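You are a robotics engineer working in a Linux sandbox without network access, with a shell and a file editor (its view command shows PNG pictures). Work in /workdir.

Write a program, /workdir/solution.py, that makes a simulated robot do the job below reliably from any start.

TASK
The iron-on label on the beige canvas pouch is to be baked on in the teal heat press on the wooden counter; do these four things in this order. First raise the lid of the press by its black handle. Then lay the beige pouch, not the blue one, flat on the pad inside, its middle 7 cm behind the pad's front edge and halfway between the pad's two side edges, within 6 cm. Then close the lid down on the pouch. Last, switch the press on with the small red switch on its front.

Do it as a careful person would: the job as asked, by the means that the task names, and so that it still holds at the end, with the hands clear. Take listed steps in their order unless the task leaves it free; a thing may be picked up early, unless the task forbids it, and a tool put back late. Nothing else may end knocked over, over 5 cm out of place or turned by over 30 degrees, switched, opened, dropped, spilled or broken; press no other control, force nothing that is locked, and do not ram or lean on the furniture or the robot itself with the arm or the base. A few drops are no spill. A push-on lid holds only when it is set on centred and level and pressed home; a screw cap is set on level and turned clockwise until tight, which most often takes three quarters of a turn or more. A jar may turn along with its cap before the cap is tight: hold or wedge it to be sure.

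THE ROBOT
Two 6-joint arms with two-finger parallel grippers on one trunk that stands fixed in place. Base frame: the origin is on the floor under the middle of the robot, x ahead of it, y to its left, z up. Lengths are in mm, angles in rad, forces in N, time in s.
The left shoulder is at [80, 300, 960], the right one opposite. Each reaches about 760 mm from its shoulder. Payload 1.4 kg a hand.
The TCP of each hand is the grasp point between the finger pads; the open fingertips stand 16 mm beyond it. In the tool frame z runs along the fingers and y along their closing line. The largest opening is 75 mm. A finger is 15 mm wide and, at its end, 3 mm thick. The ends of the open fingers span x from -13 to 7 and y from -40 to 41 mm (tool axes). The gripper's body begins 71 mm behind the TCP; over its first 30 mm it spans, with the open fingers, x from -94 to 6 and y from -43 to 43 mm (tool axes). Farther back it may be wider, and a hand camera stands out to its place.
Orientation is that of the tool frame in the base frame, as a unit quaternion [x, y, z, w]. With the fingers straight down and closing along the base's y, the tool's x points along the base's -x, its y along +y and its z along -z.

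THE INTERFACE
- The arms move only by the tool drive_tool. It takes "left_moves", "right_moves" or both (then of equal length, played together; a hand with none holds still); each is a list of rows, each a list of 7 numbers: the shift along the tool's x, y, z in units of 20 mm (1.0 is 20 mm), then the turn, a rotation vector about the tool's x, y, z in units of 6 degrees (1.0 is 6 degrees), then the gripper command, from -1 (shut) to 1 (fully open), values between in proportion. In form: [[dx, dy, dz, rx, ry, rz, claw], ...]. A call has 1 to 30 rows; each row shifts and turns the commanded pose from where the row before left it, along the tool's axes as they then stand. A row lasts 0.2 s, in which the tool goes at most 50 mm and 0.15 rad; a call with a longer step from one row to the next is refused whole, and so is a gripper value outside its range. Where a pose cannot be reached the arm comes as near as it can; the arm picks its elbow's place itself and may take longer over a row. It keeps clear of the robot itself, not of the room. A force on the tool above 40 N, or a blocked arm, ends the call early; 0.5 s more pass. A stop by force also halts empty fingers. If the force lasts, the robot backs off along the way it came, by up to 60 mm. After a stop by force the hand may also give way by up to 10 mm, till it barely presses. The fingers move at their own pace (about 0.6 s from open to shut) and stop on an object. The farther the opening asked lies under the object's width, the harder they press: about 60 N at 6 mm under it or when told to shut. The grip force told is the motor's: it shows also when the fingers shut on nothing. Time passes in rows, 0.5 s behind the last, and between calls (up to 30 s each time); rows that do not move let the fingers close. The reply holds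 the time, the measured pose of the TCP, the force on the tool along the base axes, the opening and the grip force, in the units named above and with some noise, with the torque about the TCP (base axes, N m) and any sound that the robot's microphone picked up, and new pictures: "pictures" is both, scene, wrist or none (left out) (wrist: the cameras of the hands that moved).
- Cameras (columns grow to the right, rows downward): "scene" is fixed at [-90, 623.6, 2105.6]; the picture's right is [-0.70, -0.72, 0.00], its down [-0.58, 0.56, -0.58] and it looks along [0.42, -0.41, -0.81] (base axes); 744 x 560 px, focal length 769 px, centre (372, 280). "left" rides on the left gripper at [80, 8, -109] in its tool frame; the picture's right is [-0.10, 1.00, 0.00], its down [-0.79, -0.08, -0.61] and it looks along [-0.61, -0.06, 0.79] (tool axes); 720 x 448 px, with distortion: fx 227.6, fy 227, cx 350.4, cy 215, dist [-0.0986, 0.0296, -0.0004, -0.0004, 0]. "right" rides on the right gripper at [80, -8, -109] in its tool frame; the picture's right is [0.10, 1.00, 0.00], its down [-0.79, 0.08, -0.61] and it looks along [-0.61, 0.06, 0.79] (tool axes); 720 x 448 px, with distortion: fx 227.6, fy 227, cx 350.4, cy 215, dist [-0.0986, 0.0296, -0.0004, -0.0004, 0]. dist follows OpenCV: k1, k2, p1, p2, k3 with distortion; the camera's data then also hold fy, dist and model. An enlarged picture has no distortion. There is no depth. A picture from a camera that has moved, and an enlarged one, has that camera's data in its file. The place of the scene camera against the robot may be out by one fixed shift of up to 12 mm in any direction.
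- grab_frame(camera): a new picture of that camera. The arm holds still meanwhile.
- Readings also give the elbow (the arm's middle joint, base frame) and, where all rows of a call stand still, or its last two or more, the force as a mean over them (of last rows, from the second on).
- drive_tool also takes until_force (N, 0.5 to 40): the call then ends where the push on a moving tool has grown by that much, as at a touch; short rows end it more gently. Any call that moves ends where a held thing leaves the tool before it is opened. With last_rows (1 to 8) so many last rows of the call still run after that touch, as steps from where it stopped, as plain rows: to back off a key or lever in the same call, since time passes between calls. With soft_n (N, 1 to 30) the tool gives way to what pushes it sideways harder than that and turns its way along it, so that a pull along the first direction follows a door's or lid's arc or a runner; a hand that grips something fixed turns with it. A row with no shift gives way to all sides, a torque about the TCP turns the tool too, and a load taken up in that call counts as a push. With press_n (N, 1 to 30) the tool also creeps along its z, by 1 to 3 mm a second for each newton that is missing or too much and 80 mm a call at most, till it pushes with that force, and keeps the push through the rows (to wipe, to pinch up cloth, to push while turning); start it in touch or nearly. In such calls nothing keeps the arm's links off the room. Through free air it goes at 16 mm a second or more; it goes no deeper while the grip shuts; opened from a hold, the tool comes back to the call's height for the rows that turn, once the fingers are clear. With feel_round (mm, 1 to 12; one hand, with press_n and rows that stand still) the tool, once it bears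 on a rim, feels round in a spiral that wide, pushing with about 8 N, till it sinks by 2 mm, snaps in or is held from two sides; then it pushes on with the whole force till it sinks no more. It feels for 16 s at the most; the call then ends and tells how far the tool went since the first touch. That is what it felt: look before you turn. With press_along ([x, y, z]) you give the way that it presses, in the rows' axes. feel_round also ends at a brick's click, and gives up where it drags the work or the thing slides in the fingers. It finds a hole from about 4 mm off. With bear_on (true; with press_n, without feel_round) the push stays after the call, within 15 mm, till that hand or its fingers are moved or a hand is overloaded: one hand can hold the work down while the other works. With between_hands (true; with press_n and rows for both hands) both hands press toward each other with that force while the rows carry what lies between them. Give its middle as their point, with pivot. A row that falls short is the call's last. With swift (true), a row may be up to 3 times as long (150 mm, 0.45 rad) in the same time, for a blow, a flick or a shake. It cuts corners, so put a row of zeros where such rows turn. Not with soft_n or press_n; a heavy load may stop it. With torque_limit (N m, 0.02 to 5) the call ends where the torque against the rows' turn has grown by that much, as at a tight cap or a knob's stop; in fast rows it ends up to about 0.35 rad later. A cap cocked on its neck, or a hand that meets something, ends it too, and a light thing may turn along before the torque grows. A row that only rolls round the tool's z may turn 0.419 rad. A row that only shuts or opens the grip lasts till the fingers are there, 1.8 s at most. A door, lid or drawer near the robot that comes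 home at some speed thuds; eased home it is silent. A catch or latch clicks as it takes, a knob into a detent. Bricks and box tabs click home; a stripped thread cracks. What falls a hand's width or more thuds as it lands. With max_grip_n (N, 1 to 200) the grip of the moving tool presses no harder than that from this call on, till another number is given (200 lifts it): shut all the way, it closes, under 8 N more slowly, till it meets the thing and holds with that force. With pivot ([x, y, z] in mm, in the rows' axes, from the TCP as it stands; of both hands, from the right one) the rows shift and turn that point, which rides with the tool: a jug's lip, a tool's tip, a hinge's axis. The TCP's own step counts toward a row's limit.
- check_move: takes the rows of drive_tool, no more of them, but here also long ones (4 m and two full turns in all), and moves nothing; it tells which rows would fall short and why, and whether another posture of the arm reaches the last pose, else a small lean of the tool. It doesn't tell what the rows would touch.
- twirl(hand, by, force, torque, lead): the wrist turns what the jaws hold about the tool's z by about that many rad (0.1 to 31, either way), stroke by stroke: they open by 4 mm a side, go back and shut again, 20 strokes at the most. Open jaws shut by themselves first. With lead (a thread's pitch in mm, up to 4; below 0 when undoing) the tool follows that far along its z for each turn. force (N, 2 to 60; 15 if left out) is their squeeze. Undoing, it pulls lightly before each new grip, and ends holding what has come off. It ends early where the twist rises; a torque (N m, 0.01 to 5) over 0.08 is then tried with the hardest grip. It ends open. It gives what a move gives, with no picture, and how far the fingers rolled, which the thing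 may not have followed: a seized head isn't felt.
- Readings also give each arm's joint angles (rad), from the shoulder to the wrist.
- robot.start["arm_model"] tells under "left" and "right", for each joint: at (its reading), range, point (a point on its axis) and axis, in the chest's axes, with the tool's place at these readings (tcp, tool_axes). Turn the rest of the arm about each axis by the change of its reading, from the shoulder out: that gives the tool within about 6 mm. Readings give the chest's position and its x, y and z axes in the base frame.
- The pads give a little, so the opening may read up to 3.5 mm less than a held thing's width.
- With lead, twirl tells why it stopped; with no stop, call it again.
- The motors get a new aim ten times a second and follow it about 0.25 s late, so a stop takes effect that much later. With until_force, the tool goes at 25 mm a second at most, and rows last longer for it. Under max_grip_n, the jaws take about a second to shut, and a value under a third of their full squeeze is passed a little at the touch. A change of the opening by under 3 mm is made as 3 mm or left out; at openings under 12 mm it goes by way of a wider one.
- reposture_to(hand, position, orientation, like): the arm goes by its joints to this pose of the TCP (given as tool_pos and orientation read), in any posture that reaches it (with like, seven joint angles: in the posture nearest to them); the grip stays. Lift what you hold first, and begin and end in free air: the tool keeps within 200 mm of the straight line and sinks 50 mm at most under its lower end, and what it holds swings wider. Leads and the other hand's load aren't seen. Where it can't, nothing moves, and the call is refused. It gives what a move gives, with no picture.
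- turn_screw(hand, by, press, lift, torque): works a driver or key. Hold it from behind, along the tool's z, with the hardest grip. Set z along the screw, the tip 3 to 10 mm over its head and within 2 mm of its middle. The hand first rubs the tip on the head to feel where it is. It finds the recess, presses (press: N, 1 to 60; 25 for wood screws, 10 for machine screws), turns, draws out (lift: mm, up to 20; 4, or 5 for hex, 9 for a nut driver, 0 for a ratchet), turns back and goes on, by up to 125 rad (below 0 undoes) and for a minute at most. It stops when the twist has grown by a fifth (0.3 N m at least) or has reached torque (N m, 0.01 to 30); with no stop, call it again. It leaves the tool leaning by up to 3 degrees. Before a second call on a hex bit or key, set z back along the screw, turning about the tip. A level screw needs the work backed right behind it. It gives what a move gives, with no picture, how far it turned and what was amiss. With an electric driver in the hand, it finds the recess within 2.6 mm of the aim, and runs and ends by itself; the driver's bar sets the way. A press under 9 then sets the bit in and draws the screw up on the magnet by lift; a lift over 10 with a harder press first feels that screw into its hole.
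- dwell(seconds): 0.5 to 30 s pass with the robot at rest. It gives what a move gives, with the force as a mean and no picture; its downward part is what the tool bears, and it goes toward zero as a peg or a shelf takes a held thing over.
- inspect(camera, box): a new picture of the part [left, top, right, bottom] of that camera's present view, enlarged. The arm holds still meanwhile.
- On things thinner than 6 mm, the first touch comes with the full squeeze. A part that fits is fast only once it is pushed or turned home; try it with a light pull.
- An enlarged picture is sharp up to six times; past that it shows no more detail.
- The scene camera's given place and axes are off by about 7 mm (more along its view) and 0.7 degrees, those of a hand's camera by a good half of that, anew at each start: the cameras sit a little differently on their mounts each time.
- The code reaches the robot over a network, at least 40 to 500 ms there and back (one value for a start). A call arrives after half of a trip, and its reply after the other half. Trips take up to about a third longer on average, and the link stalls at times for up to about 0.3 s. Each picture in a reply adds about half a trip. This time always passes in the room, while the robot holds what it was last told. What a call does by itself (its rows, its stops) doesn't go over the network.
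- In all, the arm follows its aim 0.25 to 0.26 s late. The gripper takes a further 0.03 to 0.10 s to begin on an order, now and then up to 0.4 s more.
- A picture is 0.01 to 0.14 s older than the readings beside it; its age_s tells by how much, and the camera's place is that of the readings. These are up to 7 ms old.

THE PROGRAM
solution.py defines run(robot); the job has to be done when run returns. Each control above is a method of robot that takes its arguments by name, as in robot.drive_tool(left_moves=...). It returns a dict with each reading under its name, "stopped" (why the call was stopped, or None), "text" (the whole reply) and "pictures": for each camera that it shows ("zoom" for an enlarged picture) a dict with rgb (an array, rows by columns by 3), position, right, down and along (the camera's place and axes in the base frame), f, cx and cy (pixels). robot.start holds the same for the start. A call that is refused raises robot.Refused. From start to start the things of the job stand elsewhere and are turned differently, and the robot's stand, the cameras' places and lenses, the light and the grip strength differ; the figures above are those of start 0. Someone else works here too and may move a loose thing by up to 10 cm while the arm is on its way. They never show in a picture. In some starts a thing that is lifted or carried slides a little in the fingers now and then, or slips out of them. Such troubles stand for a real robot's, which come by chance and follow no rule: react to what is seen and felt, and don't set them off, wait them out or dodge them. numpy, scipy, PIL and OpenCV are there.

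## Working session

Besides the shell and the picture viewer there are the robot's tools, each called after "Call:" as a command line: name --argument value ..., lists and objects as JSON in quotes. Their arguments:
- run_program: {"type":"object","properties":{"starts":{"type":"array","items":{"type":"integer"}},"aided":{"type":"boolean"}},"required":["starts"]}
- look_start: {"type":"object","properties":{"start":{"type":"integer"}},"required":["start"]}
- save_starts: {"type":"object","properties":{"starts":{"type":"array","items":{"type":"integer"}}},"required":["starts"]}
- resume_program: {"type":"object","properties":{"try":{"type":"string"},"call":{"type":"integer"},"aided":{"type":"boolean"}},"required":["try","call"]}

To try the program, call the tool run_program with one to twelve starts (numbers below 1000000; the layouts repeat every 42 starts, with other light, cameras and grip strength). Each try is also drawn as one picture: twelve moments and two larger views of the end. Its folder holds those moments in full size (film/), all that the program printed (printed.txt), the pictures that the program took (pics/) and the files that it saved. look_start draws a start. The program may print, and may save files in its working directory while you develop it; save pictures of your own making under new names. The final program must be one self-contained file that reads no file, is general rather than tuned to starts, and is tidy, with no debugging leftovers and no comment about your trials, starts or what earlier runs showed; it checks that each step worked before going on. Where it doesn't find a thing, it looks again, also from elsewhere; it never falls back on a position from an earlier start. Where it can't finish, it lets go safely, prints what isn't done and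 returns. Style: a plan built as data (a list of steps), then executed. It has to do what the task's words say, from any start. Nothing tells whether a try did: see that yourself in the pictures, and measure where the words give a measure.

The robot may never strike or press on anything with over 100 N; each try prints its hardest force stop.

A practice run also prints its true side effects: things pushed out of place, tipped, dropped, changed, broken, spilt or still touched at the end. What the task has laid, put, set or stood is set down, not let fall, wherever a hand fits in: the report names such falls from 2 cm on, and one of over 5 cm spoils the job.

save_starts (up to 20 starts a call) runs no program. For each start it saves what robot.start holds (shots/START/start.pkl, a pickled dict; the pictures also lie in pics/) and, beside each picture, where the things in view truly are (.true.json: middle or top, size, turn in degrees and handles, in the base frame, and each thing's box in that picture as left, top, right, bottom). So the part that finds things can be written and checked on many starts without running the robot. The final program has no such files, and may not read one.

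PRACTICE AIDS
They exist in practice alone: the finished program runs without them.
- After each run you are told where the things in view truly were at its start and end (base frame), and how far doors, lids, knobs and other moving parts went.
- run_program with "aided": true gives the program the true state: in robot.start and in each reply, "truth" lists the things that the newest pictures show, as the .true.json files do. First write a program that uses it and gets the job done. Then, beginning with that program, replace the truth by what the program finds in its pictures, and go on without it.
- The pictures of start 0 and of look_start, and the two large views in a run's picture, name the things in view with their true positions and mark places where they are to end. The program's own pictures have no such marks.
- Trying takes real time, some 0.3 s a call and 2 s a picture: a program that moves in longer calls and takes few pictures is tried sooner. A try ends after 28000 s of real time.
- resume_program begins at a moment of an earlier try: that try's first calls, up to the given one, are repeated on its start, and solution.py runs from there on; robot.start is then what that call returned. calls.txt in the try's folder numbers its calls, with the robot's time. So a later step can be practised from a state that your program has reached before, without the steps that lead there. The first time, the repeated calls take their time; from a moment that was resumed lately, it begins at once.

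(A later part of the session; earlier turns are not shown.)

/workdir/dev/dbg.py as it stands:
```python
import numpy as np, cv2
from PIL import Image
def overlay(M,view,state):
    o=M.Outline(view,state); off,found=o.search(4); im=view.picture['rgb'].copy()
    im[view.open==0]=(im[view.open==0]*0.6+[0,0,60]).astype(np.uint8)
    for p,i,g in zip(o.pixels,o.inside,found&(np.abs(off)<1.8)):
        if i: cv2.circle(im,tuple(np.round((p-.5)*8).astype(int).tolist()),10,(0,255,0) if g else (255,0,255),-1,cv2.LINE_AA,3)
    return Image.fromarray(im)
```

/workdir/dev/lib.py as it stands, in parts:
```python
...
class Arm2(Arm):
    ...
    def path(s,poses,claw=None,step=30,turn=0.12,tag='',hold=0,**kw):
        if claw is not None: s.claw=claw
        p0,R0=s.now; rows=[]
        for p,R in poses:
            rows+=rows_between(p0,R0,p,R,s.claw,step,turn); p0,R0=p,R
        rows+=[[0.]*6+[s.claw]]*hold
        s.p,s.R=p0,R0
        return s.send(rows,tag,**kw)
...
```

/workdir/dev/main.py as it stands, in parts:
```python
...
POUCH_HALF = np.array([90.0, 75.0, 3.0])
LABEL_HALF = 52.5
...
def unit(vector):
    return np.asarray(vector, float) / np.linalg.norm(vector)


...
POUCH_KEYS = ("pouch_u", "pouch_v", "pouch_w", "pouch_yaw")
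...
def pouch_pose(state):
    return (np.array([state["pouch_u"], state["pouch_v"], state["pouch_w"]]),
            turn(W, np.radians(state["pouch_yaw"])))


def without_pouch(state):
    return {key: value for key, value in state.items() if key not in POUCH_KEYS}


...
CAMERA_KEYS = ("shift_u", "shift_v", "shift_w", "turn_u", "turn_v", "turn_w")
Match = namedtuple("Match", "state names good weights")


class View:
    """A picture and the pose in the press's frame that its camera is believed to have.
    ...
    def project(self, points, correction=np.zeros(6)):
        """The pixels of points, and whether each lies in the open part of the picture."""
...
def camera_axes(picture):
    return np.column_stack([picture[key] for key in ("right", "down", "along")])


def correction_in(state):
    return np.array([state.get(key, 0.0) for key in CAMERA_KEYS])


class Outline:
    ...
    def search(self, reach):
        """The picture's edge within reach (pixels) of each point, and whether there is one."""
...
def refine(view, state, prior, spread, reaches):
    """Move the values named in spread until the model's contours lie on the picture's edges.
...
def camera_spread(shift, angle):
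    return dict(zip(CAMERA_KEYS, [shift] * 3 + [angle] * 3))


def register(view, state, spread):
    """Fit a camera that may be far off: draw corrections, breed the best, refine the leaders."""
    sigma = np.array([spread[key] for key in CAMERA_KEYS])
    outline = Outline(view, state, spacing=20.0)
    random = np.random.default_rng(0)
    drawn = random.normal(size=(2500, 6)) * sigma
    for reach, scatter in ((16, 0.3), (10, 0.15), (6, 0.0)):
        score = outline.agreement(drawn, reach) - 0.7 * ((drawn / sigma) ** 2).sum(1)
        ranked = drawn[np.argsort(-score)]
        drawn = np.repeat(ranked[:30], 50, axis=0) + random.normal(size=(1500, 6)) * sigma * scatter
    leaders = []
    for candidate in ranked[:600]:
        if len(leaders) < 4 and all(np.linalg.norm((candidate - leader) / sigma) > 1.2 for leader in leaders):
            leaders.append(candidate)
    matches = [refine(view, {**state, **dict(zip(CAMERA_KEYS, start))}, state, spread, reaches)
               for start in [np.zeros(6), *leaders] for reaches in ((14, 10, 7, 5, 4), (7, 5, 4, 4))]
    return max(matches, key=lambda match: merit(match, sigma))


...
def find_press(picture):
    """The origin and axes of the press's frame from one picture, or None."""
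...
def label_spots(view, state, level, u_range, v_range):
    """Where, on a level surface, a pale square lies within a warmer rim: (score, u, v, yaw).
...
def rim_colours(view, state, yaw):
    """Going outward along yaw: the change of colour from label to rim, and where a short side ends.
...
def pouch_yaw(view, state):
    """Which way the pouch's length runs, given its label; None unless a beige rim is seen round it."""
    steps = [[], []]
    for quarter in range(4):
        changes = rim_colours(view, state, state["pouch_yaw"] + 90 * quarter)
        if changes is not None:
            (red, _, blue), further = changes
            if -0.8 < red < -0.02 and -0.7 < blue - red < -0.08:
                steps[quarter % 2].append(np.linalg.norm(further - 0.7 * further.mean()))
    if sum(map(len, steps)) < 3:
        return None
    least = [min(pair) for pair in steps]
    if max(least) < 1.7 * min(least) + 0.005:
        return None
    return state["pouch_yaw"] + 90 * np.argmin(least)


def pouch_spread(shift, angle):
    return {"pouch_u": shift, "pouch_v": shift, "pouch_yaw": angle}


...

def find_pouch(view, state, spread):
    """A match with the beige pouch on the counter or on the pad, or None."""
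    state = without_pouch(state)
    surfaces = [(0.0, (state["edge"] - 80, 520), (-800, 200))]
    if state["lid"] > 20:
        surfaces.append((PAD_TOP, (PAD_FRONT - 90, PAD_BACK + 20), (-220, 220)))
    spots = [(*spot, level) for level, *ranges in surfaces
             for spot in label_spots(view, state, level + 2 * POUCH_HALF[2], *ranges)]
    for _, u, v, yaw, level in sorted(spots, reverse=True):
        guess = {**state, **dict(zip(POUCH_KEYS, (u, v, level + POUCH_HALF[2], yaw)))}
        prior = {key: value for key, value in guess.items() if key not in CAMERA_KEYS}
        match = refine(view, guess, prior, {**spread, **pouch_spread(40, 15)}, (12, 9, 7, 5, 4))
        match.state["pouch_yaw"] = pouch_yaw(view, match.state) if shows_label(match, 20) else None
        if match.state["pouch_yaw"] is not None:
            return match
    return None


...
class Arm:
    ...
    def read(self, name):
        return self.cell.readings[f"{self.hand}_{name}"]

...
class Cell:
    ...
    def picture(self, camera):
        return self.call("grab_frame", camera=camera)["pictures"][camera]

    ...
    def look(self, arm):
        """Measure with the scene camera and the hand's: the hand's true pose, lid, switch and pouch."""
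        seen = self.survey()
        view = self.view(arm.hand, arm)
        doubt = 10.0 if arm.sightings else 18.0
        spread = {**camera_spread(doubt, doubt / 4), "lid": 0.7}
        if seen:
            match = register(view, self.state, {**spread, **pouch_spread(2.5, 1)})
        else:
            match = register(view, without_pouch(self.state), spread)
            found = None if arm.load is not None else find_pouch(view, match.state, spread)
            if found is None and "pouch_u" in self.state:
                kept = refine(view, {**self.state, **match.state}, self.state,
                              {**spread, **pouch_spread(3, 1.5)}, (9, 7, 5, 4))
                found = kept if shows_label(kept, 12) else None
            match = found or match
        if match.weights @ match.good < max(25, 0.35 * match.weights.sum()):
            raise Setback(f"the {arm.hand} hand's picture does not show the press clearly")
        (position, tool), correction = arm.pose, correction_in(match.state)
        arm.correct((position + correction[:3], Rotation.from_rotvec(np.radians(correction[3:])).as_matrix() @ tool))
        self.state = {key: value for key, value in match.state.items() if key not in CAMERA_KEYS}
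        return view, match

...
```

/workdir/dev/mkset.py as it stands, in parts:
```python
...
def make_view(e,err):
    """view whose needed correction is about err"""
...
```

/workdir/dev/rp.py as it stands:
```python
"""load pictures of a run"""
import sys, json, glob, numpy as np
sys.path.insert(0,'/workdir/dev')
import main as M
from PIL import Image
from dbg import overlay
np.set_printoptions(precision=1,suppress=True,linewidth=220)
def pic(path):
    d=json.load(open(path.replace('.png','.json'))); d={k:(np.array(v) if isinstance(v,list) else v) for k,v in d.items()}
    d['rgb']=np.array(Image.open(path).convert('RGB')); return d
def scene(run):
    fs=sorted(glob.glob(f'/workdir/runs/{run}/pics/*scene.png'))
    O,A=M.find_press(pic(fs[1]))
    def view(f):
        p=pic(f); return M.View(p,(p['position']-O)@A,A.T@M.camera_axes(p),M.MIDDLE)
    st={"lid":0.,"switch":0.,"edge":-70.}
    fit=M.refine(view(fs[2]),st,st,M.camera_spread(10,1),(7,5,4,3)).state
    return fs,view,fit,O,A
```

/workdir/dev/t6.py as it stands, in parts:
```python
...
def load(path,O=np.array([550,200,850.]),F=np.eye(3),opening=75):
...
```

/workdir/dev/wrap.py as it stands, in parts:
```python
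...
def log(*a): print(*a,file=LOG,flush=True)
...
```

```bash
cd /workdir/dev && cat > t22.py <<'EOF'
"""scene surveys of logged runs vs truth"""
from rp import *
import re, os, pickle
from multiprocessing import Pool
def one(d):
    run=os.path.basename(d); fs,view,fit,O,A=scene(run); out=[]; k=3; last=None
    for l in open(d+'/log.txt'):
        m=re.match(r'\s+survey #(\d+) (\w+) lid=([-\d.]+)',l)
        if not m: continue
        f=fs[k]; k+=1
        t=re.search(r'pouch \[(.*?)\] yaw (\d+) tilt (\d+)',l)
        if not t: continue
        c=np.array(t.group(1).split(),float); lid=float(m.group(3))
        if not (abs(c[2]-3)<1.5 or (abs(c[2]-78)<1.5 and lid>20)): continue
        st={**fit,'lid':lid}
        r=M.find_pouch(view(f),st,{})
        if r is None: out.append((run,f[-13:],c,None)); continue
        lab=r.good[r.names=='label']
        out.append((run,f[-13:],c,np.r_[r.state['pouch_u']-c[0],r.state['pouch_v']-c[1],(r.state['pouch_yaw']-float(t.group(2))+90)%180-90,lab.sum(),len(lab)]))
    return out
if __name__=='__main__':
    ds=sorted(glob.glob('/workdir/runs/'+sys.argv[1]+'_*'))
    with Pool(2) as p: L=sum(p.map(one,ds),[])
    F=[e for e in L if e[3] is not None]; print(len(L),'found',len(F))
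    bad=[e for e in F if np.linalg.norm(e[3][:2])>6 or abs(e[3][2])>5]
    print('bad',len(bad))
    for e in bad: print(*e)
    print('ratio',np.percentile([e[3][3]/e[3][4] for e in F],[1,2,5,10,25,50])*100)
EOF
time OMP_NUM_THREADS=1 python t22.py '02[057]'
```

```text
526 found 481
bad 17
020_start14 118_scene.png [87. -3. 78.] [ -5.  -21.    0.3  26.   40. ]
020_start15 122_scene.png [100.  12.  78.] [21.5 29.7 -0.  26.  40. ]
025_start23 073_scene.png [87.  3. 78.] [18.1 -9.8 -0.1 26.  40. ]
025_start23 080_scene.png [87.  3. 78.] [18.1 -9.7 -0.  26.  40. ]
025_start31 081_scene.png [71.  0. 78.] [ 10.3 -19.6   0.1  26.   40. ]
025_start33 149_scene.png [104.   2.  78.] [ 11.9 -17.    0.6  26.   40. ]
027_start33 088_scene.png [65. 17. 78.] [ -4.1 -21.3   0.8  26.   40. ]
027_start33 093_scene.png [65. 17. 78.] [ -4.2 -21.4   0.7  29.   40. ]
027_start33 096_scene.png [65. 17. 78.] [ -4.1 -21.3   0.9  26.   40. ]
027_start33 098_scene.png [65. 17. 78.] [ -4.1 -21.4   1.   26.   40. ]
027_start33 104_scene.png [65. 17. 78.] [ -4.1 -21.3   0.8  26.   40. ]
027_start33 106_scene.png [65. 17. 78.] [ -4.1 -21.4   1.2  26.   40. ]
027_start33 112_scene.png [65. 17. 78.] [ -4.1 -21.3   0.8  26.   40. ]
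027_start41 075_scene.png [82. -1. 78.] [-10.8 -18.7  -0.9  31.   38. ]
027_start41 078_scene.png [82. -1. 78.] [-10.8 -18.7  -1.   30.   38. ]
027_start41 081_scene.png [82. -1. 78.] [-10.8 -18.6  -1.3  29.   38. ]
027_start41 088_scene.png [82. -1. 78.] [-10.8 -18.7  -0.9  31.   38. ]
ratio [ 65.   65.   76.3  85.  100.  100. ]
real	1m58.579s
user	3m29.314s
sys	0m4.440s
```

```bash
cd /workdir/dev && python - <<'EOF'
s=open('main.py').read()
def rep(a,b,n=1):
    global s
    assert s.count(a)==n,(s.count(a),a)
    s=s.replace(a,b)
rep('''        match = refine(view, guess, prior, {**spread, **pouch_spread(40, 15)}, (12, 9, 7, 5, 4))
''','''        match = max((refine(view, guess, prior, {**spread, **pouch_spread(40, 15)}, reaches) for reaches in REACHES),
                    key=lambda match: match.good[match.names == "label"].sum())
''')
rep('''               for start in [np.zeros(6), *leaders] for reaches in ((14, 10, 7, 5, 4), (7, 5, 4, 4))]
''','''               for start in [np.zeros(6), *leaders] for reaches in REACHES]
''')
rep('''Match = namedtuple("Match", "state names good weights")
''','''REACHES = ((7, 5, 4, 4), (14, 10, 7, 5, 4))  # Pixels searched for edges, round by round: near and far.
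Match = namedtuple("Match", "state names good weights")
''')
open('main.py','w').write(s)
EOF
time OMP_NUM_THREADS=1 python t22.py '02[057]'
```

```text
526 found 483
bad 4
027_start41 075_scene.png [82. -1. 78.] [-10.8 -18.7  -0.9  31.   38. ]
027_start41 078_scene.png [82. -1. 78.] [-10.8 -18.7  -1.   30.   38. ]
027_start41 081_scene.png [82. -1. 78.] [-10.8 -18.6  -1.3  29.   38. ]
027_start41 088_scene.png [82. -1. 78.] [-10.8 -18.7  -0.9  31.   38. ]
ratio [ 72.   75.   82.5  87.5 100.  100. ]
real	2m10.984s
user	3m51.035s
sys	0m3.652s
```

```bash
cd /workdir/dev && cat > t23.py <<'EOF'
from rp import *
fs,view,fit,O,A=scene('027_start41')
ims=[]
for n in ('075','090'):
    f=[x for x in fs if x.endswith(n+'_scene.png')]
    if not f: continue
    v=view(f[0]); st={**fit,'lid':46.3}
    print(M.label_spots(v,st,81,(-60,300),(-220,220)))
    for start in ((82,-1,78,152),(71,-19.7,78,151)):
        g={**st,**dict(zip(M.POUCH_KEYS,map(float,start)))}
        for re_ in M.REACHES:
            m=M.refine(v,g,g,M.pouch_spread(40,15),re_); print(start,re_,[round(m.state[k],1) for k in M.POUCH_KEYS],m.good[m.names=='label'].astype(int))
    r=M.find_pouch(v,st,{})
    px,_=v.project(np.array([[82.,-1,81]]),M.correction_in(st)); x,y=px[0]
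    im=Image.fromarray(v.picture['rgb']).crop((x-90,y-70,x+90,y+70)).resize((720,560),Image.LANCZOS); ims.append(im)
o=Image.new('RGB',(720*len(ims),560))
for i,im in enumerate(ims): o.paste(im,(720*i,0))
o.save('v1.png')
EOF
OMP_NUM_THREADS=1 python t23.py
```

```text
[(np.float32(0.9904611), np.float64(72.0), np.float64(-16.0), np.float64(60.0))]
(82, -1, 78, 152) (7, 5, 4, 4) [np.float64(81.8), np.float64(-0.1), 78.0, np.float64(151.7)] [1 1 1 1 1 1 1 1 1 1 1 1 1 1 1 1 1 1 1 1 1 1 1 1 1 1 1]
(82, -1, 78, 152) (14, 10, 7, 5, 4) [np.float64(81.8), np.float64(-0.1), 78.0, np.float64(151.7)] [1 1 1 1 1 1 1 1 1 1 1 1 1 1 1 1 1 1 1 1 1 1 1 1 1 1 1]
(71, -19.7, 78, 151) (7, 5, 4, 4) [np.float64(71.2), np.float64(-19.7), 78.0, np.float64(151.1)] [1 1 1 1 1 0 0 0 1 1 1 1 1 1 1 1 1 1 1 1 1 1 1 1 1 1 0 0 1 1 1 1 1 1 1 1 0 0]
(71, -19.7, 78, 151) (14, 10, 7, 5, 4) [np.float64(71.2), np.float64(-19.7), 78.0, np.float64(151.1)] [1 1 1 1 1 0 0 0 1 1 1 1 1 1 1 1 1 1 1 1 1 1 1 1 1 1 0 0 1 1 1 1 1 1 1 1 0 0]
[(np.float32(0.9135127), np.float64(76.0), np.float64(-12.0), np.float64(67.5))]
(82, -1, 78, 152) (7, 5, 4, 4) [np.float64(81.8), np.float64(-0.2), 78.0, np.float64(151.7)] [1 1 1 1 1 1 1 1 1 1 1 1 1 1 1 1 1 1 1 1 1 1 1 1 1 1 1]
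(82, -1, 78, 152) (14, 10, 7, 5, 4) [np.float64(81.8), np.float64(-0.2), 78.0, np.float64(151.7)] [1 1 1 1 1 1 1 1 1 1 1 1 1 1 1 1 1 1 1 1 1 1 1 1 1 1 1]
(71, -19.7, 78, 151) (7, 5, 4, 4) [np.float64(71.2), np.float64(-19.3), 78.0, np.float64(150.3)] [1 1 1 1 1 0 0 0 1 1 1 1 1 1 1 1 0 1 1 1 1 1 1 1 1 1 0 0 1 1 1 1 1 1 1 1 0 0]
(71, -19.7, 78, 151) (14, 10, 7, 5, 4) [np.float64(71.2), np.float64(-19.3), 78.0, np.float64(150.3)] [1 1 1 1 1 1 0 0 1 1 1 1 1 1 1 1 0 1 1 1 1 1 1 1 1 1 0 0 1 1 1 1 1 1 1 1 0 0]
```

View /workdir/dev/v1.png

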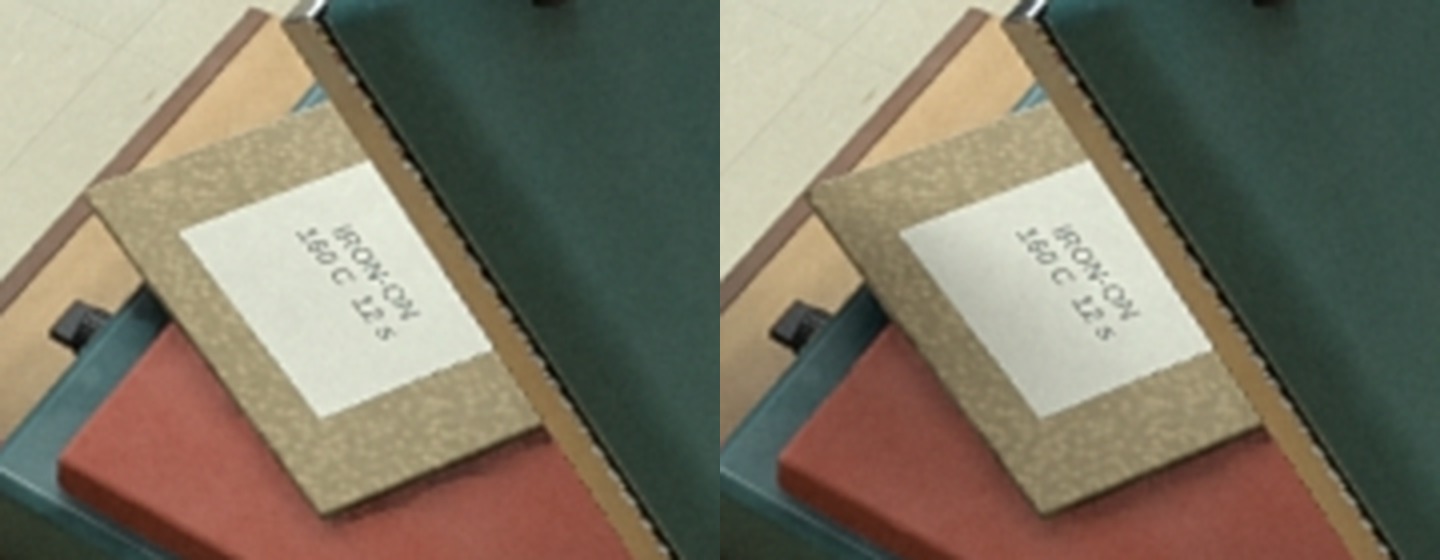

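```bash
cd /workdir/dev && python - <<'EOF'
s=open('main.py').read()
def rep(a,b,n=1):
    global s
    assert s.count(a)==n,(s.count(a),a)
    s=s.replace(a,b)
rep('''        guess = {**state, **dict(zip(POUCH_KEYS, (u, v, level + POUCH_HALF[2], yaw)))}
        prior = {key: value for key, value in guess.items() if key not in CAMERA_KEYS}
        match = max((refine(view, guess, prior, {**spread, **pouch_spread(40, 15)}, reaches) for reaches in REACHES),
                    key=lambda match: match.good[match.names == "label"].sum())
''','''        match = fit_label(view, {**state, **dict(zip(POUCH_KEYS, (u, v, level + POUCH_HALF[2], yaw)))}, spread)
''')
rep('''def find_pouch(view, state, spread):
''','''def fit_label(view, guess, spread):
    """The best match near a guess, which may have taken the pouch's edge for the label's."""
    centre, axes = pouch_pose(guess)
    rims = (POUCH_HALF[1] - LABEL_HALF) * np.vstack([axes.T[:2], -axes.T[:2]])
    starts = [(centre, reaches) for reaches in REACHES] + [(centre + rim, REACHES[0]) for rim in rims]
    matches = [refine(view, {**guess, "pouch_u": u, "pouch_v": v}, without(CAMERA_KEYS, guess),
                      {**spread, **pouch_spread(40, 15)}, reaches) for (u, v, _), reaches in starts]
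    return max(matches, key=lambda match: np.where(match.good, 1, -2) @ (match.names == "label"))


def find_pouch(view, state, spread):
''')
rep('''def without_pouch(state):
    return {key: value for key, value in state.items() if key not in POUCH_KEYS}
''','''def without(keys, state):
    return {key: value for key, value in state.items() if key not in keys}
''')
s=s.replace('without_pouch(','without(POUCH_KEYS, ')
rep('''        self.state = {key: value for key, value in match.state.items() if key not in CAMERA_KEYS}
''','''        self.state = without(CAMERA_KEYS, match.state)
''')
open('main.py','w').write(s)
EOF
time OMP_NUM_THREADS=1 python t22.py '02[057]'
```

```text
526 found 488
bad 4
020_start13 035_scene.png [  36. -284.    3.] [ 421.8 -331.3   62.5   22.    31. ]
020_start13 048_scene.png [  25. -289.    3.] [ 432.8 -326.3   62.5   22.    31. ]
020_start13 061_scene.png [  20. -292.    3.] [ 437.9 -323.3   61.5   22.    31. ]
020_start13 075_scene.png [  14. -294.    3.] [ 443.8 -321.3   62.6   22.    31. ]
ratio [ 70.8  74.4  82.5  87.5 100.  100. ]
real	3m6.667s
user	5m36.414s
sys	0m3.764s
```

```bash
cd /workdir/dev && cat > t23.py <<'EOF'
from rp import *
fs,view,fit,O,A=scene('020_start13')
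f=[x for x in fs if x.endswith('035_scene.png')]
v=view(f[0]); st={**fit,'lid':51.}
print(M.label_spots(v,st,6,(-150,520),(-800,200)))
r=M.find_pouch(v,st,{}); print(r.state)
for q in range(4): print(M.rim_colours(v,r.state,r.state['pouch_yaw']+90*q)*100)
im=overlay(M,v,r.state); im.save('v1.png'); print(im.size)
EOF
OMP_NUM_THREADS=1 python t23.py
```

```text
[(np.float32(0.86483186), np.float64(-134.0), np.float64(-108.0), np.float64(45.0)), (np.float32(0.8411653), np.float64(42.0), np.float64(-284.0), np.float64(30.0)), (np.float32(0.78284806), np.float64(426.0), np.float64(-612.0), np.float64(0.0))]
{'pouch_u': np.float64(457.84145608842744), 'pouch_v': np.float64(-615.3205705226422), 'pouch_yaw': np.float64(90.47969861509048), 'shift_u': np.float64(0.002713810300008161), 'shift_v': np.float64(0.11615085885054871), 'shift_w': np.float64(0.019555505455978676), 'turn_u': np.float64(0.11140417067518452), 'turn_v': np.float64(-0.9107234398983904), 'turn_w': np.float64(-0.012595315685602756), 'lid': 51.0, 'switch': 0.0, 'edge': -70.0, 'pouch_w': np.float64(3.0)}
[[-38.  -47.  -51.4]
 [ -1.   -1.6  -2.2]]
[[-46.2 -65.3 -94.9]
 [ 23.2  23.2  19.9]]
[[ -74.9  -99.7 -140.2]
 [  29.7   31.2   31.4]]Traceback (most recent call last):
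  File "/workdir/dev/t23.py", line 7, in <module>
    for q in range(4): print(M.rim_colours(v,r.state,r.state['pouch_yaw']+90*q)*100)
                             ~~~~~~~~~~~~~~~~~~~~~~~~~~~~~~~~~~~~~~~~~~~~~~~~~~^~~~
TypeError: unsupported operand type(s) for *: 'NoneType' and 'int'
```

View /workdir/dev/v1.png

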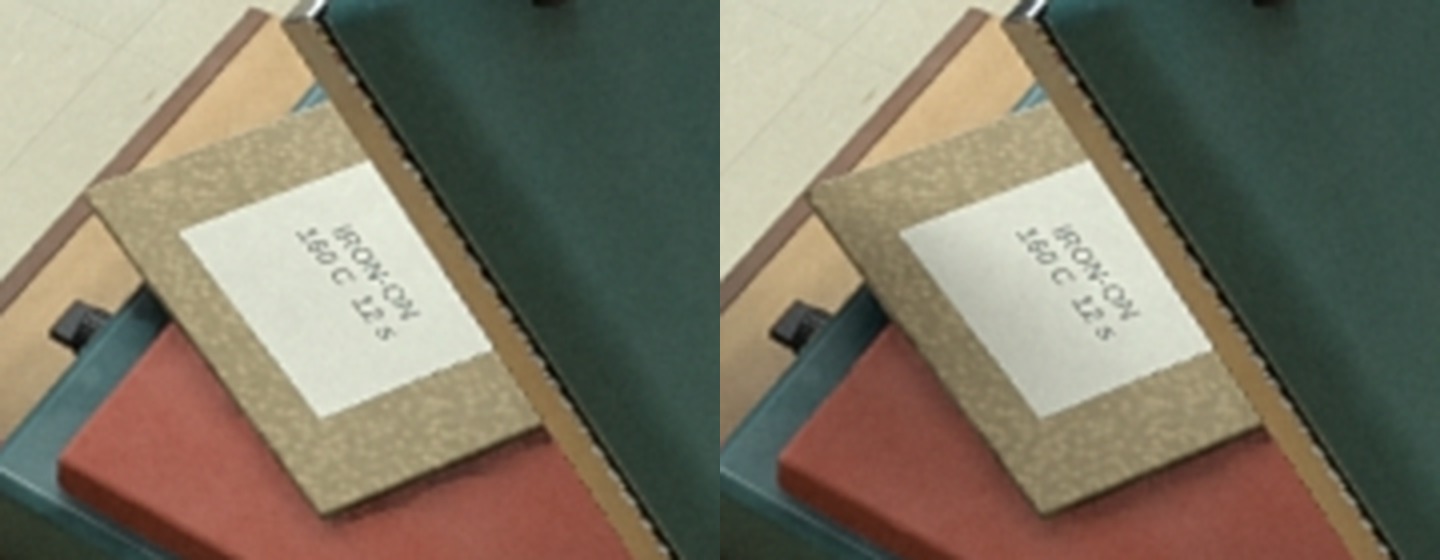

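```bash
cd /workdir/dev && sed -i '/rim_colours/d' t23.py && OMP_NUM_THREADS=1 python t23.py | tail -1
```

```text
(744, 560)
```

View /workdir/dev/v1.png

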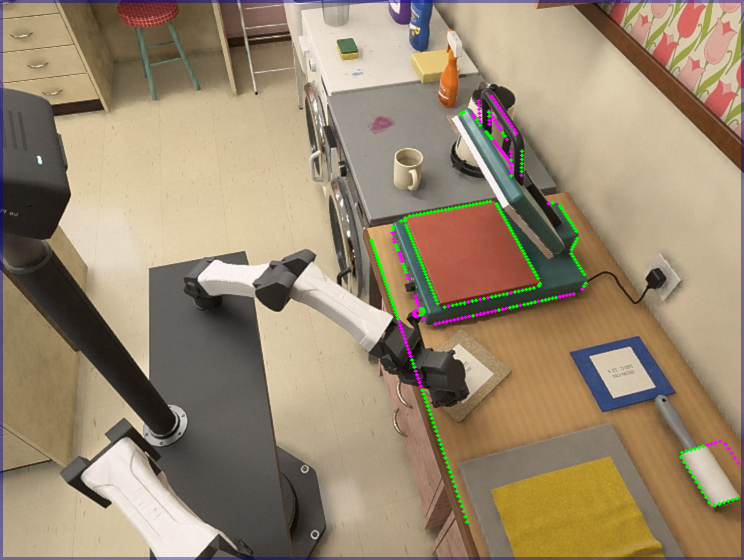

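```bash
cd /workdir/dev && cat > t24.py <<'EOF'
"""rim statistics at the true pouch pose, scene views and hand views"""
from mkset import *
def stats(v,st):
    out=[]
    for q in range(4):
        c=M.rim_colours(v,st,st['pouch_yaw']+90*q)
        if c is not None: out.append((c[0][0],c[0][2]-c[0][0]))
    return np.array(out)
def sc(d):
    run=os.path.basename(d); fs,view,fit,O,A=scene(run); out=[]; k=3
    for l in open(d+'/log.txt'):
        m=re.match(r'\s+survey #(\d+) (\w+) (lid=.*?) \|',l)
        if not m: continue
        f=fs[k]; k+=1
        if m.group(2)!='True': continue
        st={('pouch_'+a[1:] if a in('pu','pv','pw','pyaw') else a):float(b) for a,b in (x.split('=') for x in m.group(3).split())}
        out.append((run,f[-13:],stats(view(f),{**fit,**st})))
    return out
def hd(e):
    return [(e['run'],e['n'],stats(make_view(e,np.zeros(6)),e['state']))]
if __name__=='__main__':
    ds=sorted(glob.glob('/workdir/runs/02[057]_*')); H=[e for e in pickle.load(open('looks.pkl','rb')) if 'pouch_u' in e['state']]
    with Pool(2) as p: S=sum(p.map(sc,ds),[]); Hh=sum(p.map(hd,H),[])
    for L in (S,Hh):
        X=[]
        for r,f,s in L:
            if len(s)<3: continue
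            ok=s[(-0.8<s[:,0])&(s[:,0]<-0.02)&(-0.7<s[:,1])&(s[:,1]<-0.08)]
            if len(ok)<3: continue
            b=np.sort(ok[:,1]); X.append((min(b[2]-b[0],b[-1]-b[-3]),b[-1]-b[0],np.median(b),np.median(ok[:,0])))
        X=np.array(X)*100; print(len(L),len(X)); print(np.percentile(X,[0,1,10,50,90,97,99,100],axis=0))
EOF
OMP_NUM_THREADS=1 python t24.py
```

```text
481 481
[[  0.    0.1 -30.6 -35. ]
 [  0.1   0.3 -29.2 -29.9]
 [  0.3   0.9 -28.3 -27.5]
 [  0.9   1.7 -27.1 -26.1]
 [  2.5   4.4 -23.5 -22.8]
 [ 10.3  16.5 -22.8 -20. ]
 [ 23.5  23.5 -22.  -17. ]
 [ 27.4  27.4 -21.   -9.4]]
312 200
[[  0.2   0.8 -28.9 -28.9]
 [  0.4   1.5 -28.7 -28.2]
 [  1.    2.4 -27.7 -26.4]
 [  2.4   4.4 -24.8 -22.4]
 [  5.2   6.5 -15.  -18.1]
 [  8.2  10.3 -13.8 -16.9]
 [ 49.4  49.4 -12.6 -15.3]
 [ 52.3  52.3 -11.3 -14.4]]
```

```bash
cd /workdir/dev && sed -i 's/if -0.8 < red < -0.02 and -0.7 < blue - red < -0.08:/if -0.6 < red < -0.02 and -0.45 < blue - red < -0.07:/' main.py && ls ../shots | wc -l && cat > t25.py <<'EOF'
"""pouch detection on saved starts"""
from rp import *
import pickle,os,time
from multiprocessing import Pool
def one(i):
    s=pickle.load(open(f'/workdir/shots/{i}/start.pkl','rb')); p=s['pictures']['scene']
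    r=M.find_press(p)
    if r is None: return i,'no press'
    O,A=r; v=M.View(p,(p['position']-O)@A,A.T@M.camera_axes(p),M.MIDDLE); st={"lid":0.,"switch":0.,"edge":-70.}
    fit=M.refine(v,st,st,M.camera_spread(10,1),(7,5,4,3)).state; t=time.process_time(); m=M.find_pouch(v,fit,{}); t=time.process_time()-t
    d={}
    for c in ('left','right','scene'):
        for x in json.load(open(f'/workdir/shots/{i}/pics/000_{c}.true.json'))['things']:
            if x['name']!='canvas pouch' or c=='scene': d[x['name']]=x
    l=d['heat press lid']; vv=M.unit(l['axis']); u=np.array([vv[1],-vv[0],0]); TO=np.array(l['handles'][0])+30*u-170*M.W; TA=np.column_stack([u,vv,M.W])
    if 'canvas pouch' not in d: return i,'hidden',m is not None
    c=(np.array(d['canvas pouch']['centre'])-TO)@TA
    if m is None: return i,'NOT FOUND',c
    e=np.r_[m.state['pouch_u']-c[0],m.state['pouch_v']-c[1],(m.state['pouch_yaw']-d['canvas pouch']['yaw']+np.degrees(np.arctan2(u[1],u[0]))+90)%180-90]
    return (i,'BAD',e) if np.abs(e).max()>5 else (i,'ok',round(t,1))
if __name__=='__main__':
    ids=sorted(int(x) for x in os.listdir('/workdir/shots') if x.isdigit())
    if len(sys.argv)>1: ids=[i for i in ids if i>=int(sys.argv[1])]
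    with Pool(2) as p: R=p.map(one,ids)
    print([r for r in R if r[1]!='ok'], len(R), np.mean([r[2] for r in R if r[1]=='ok']))
EOF
OMP_NUM_THREADS=1 python t25.py; OMP_NUM_THREADS=1 python t22.py '02[057]'
```

```text
44
[(50, 'NOT FOUND', array([  59.8, -300.5,    3. ]))] 44 0.3767441860465117
526 found 484
bad 0
ratio [ 72.1  75.   85.   89.2 100.  100. ]
```

```bash
cd /workdir/dev && cat > t23.py <<'EOF'
from rp import *
import pickle
s=pickle.load(open(f'/workdir/shots/50/start.pkl','rb')); p=s['pictures']['scene']
O,A=M.find_press(p); v=M.View(p,(p['position']-O)@A,A.T@M.camera_axes(p),M.MIDDLE); st={"lid":0.,"switch":0.,"edge":-70.}
fit=M.refine(v,st,st,M.camera_spread(10,1),(7,5,4,3)).state
sp=M.label_spots(v,fit,6,(-150,520),(-800,200)); print(sp)
for _,u,vv,yaw in sp:
    m=M.fit_label(v,{**fit,**dict(zip(M.POUCH_KEYS,(u,vv,3,yaw)))},{}); print([round(m.state[k]) for k in M.POUCH_KEYS],m.good[m.names=='label'].astype(int))
    for q in range(4):
        c=M.rim_colours(v,m.state,m.state['pouch_yaw']+90*q); print(None if c is None else (c*100).ravel())
overlay(M,v,fit).save('v1.png')
EOF
OMP_NUM_THREADS=1 python t23.py
```

```text
[(np.float32(1.0212073), np.float64(62.0), np.float64(-300.0), np.float64(37.5)), (np.float32(0.7670138), np.float64(442.0), np.float64(-664.0), np.float64(0.0)), (np.float32(0.7364048), np.float64(426.0), np.float64(-392.0), np.float64(0.0))]
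[58, -301, 3, 37] [1 1 1 1 1 1 1 1 1 1 1 1 1 1 1 1 1 1 1 1 1 1 1 1 1 1 1 1 1 1]
None
[-31.2 -40.3 -55.1  -1.8  -1.5  -1.6]
[-71.4 -78.  -91.2 -72.5 -63.6 -50. ]
[-19.8 -26.4 -39.4   2.3  -0.7  -3.1]
[425, -686, 3, -2] [0 0 0 0 0 0 1 1 1 1 0 0 1 0 0 0 1 1 1 0 0 0 0 0 0 0 0 0 0 0 1 1 1 1 1 1 1 1 1 1]
[-24.9 -43.8 -76.1  -2.6  -3.1  -3.5]
[-14.2 -13.3 -13.1  -7.2  -7.9  -8.3]
[ 0.8  0.9 -0.2  2.3  2.7  4.1]
[-1.5 -2.6 -3.6 -0.3 -0.7 -1.5]
[423, -387, 3, 0] [1 1 1 1 1 1 1 1 1 1 0 0 0 0 0 0 0 0 0 0 0 0 0 0 0 0 0 0 0 0 1 1 1 1 1 1 1 1 1 1]
[ 59.6  29.9 -34.8  -1.7  -1.9  -2.6]
[ -0.7  -0.4   1.2 -78.6 -63.5 -32.9]
[ 0.8  0.7  0.8 -1.2  0.3  2.2]
[ 44.3  18.8 -38.   -7.8  -6.2  -4.8]
```

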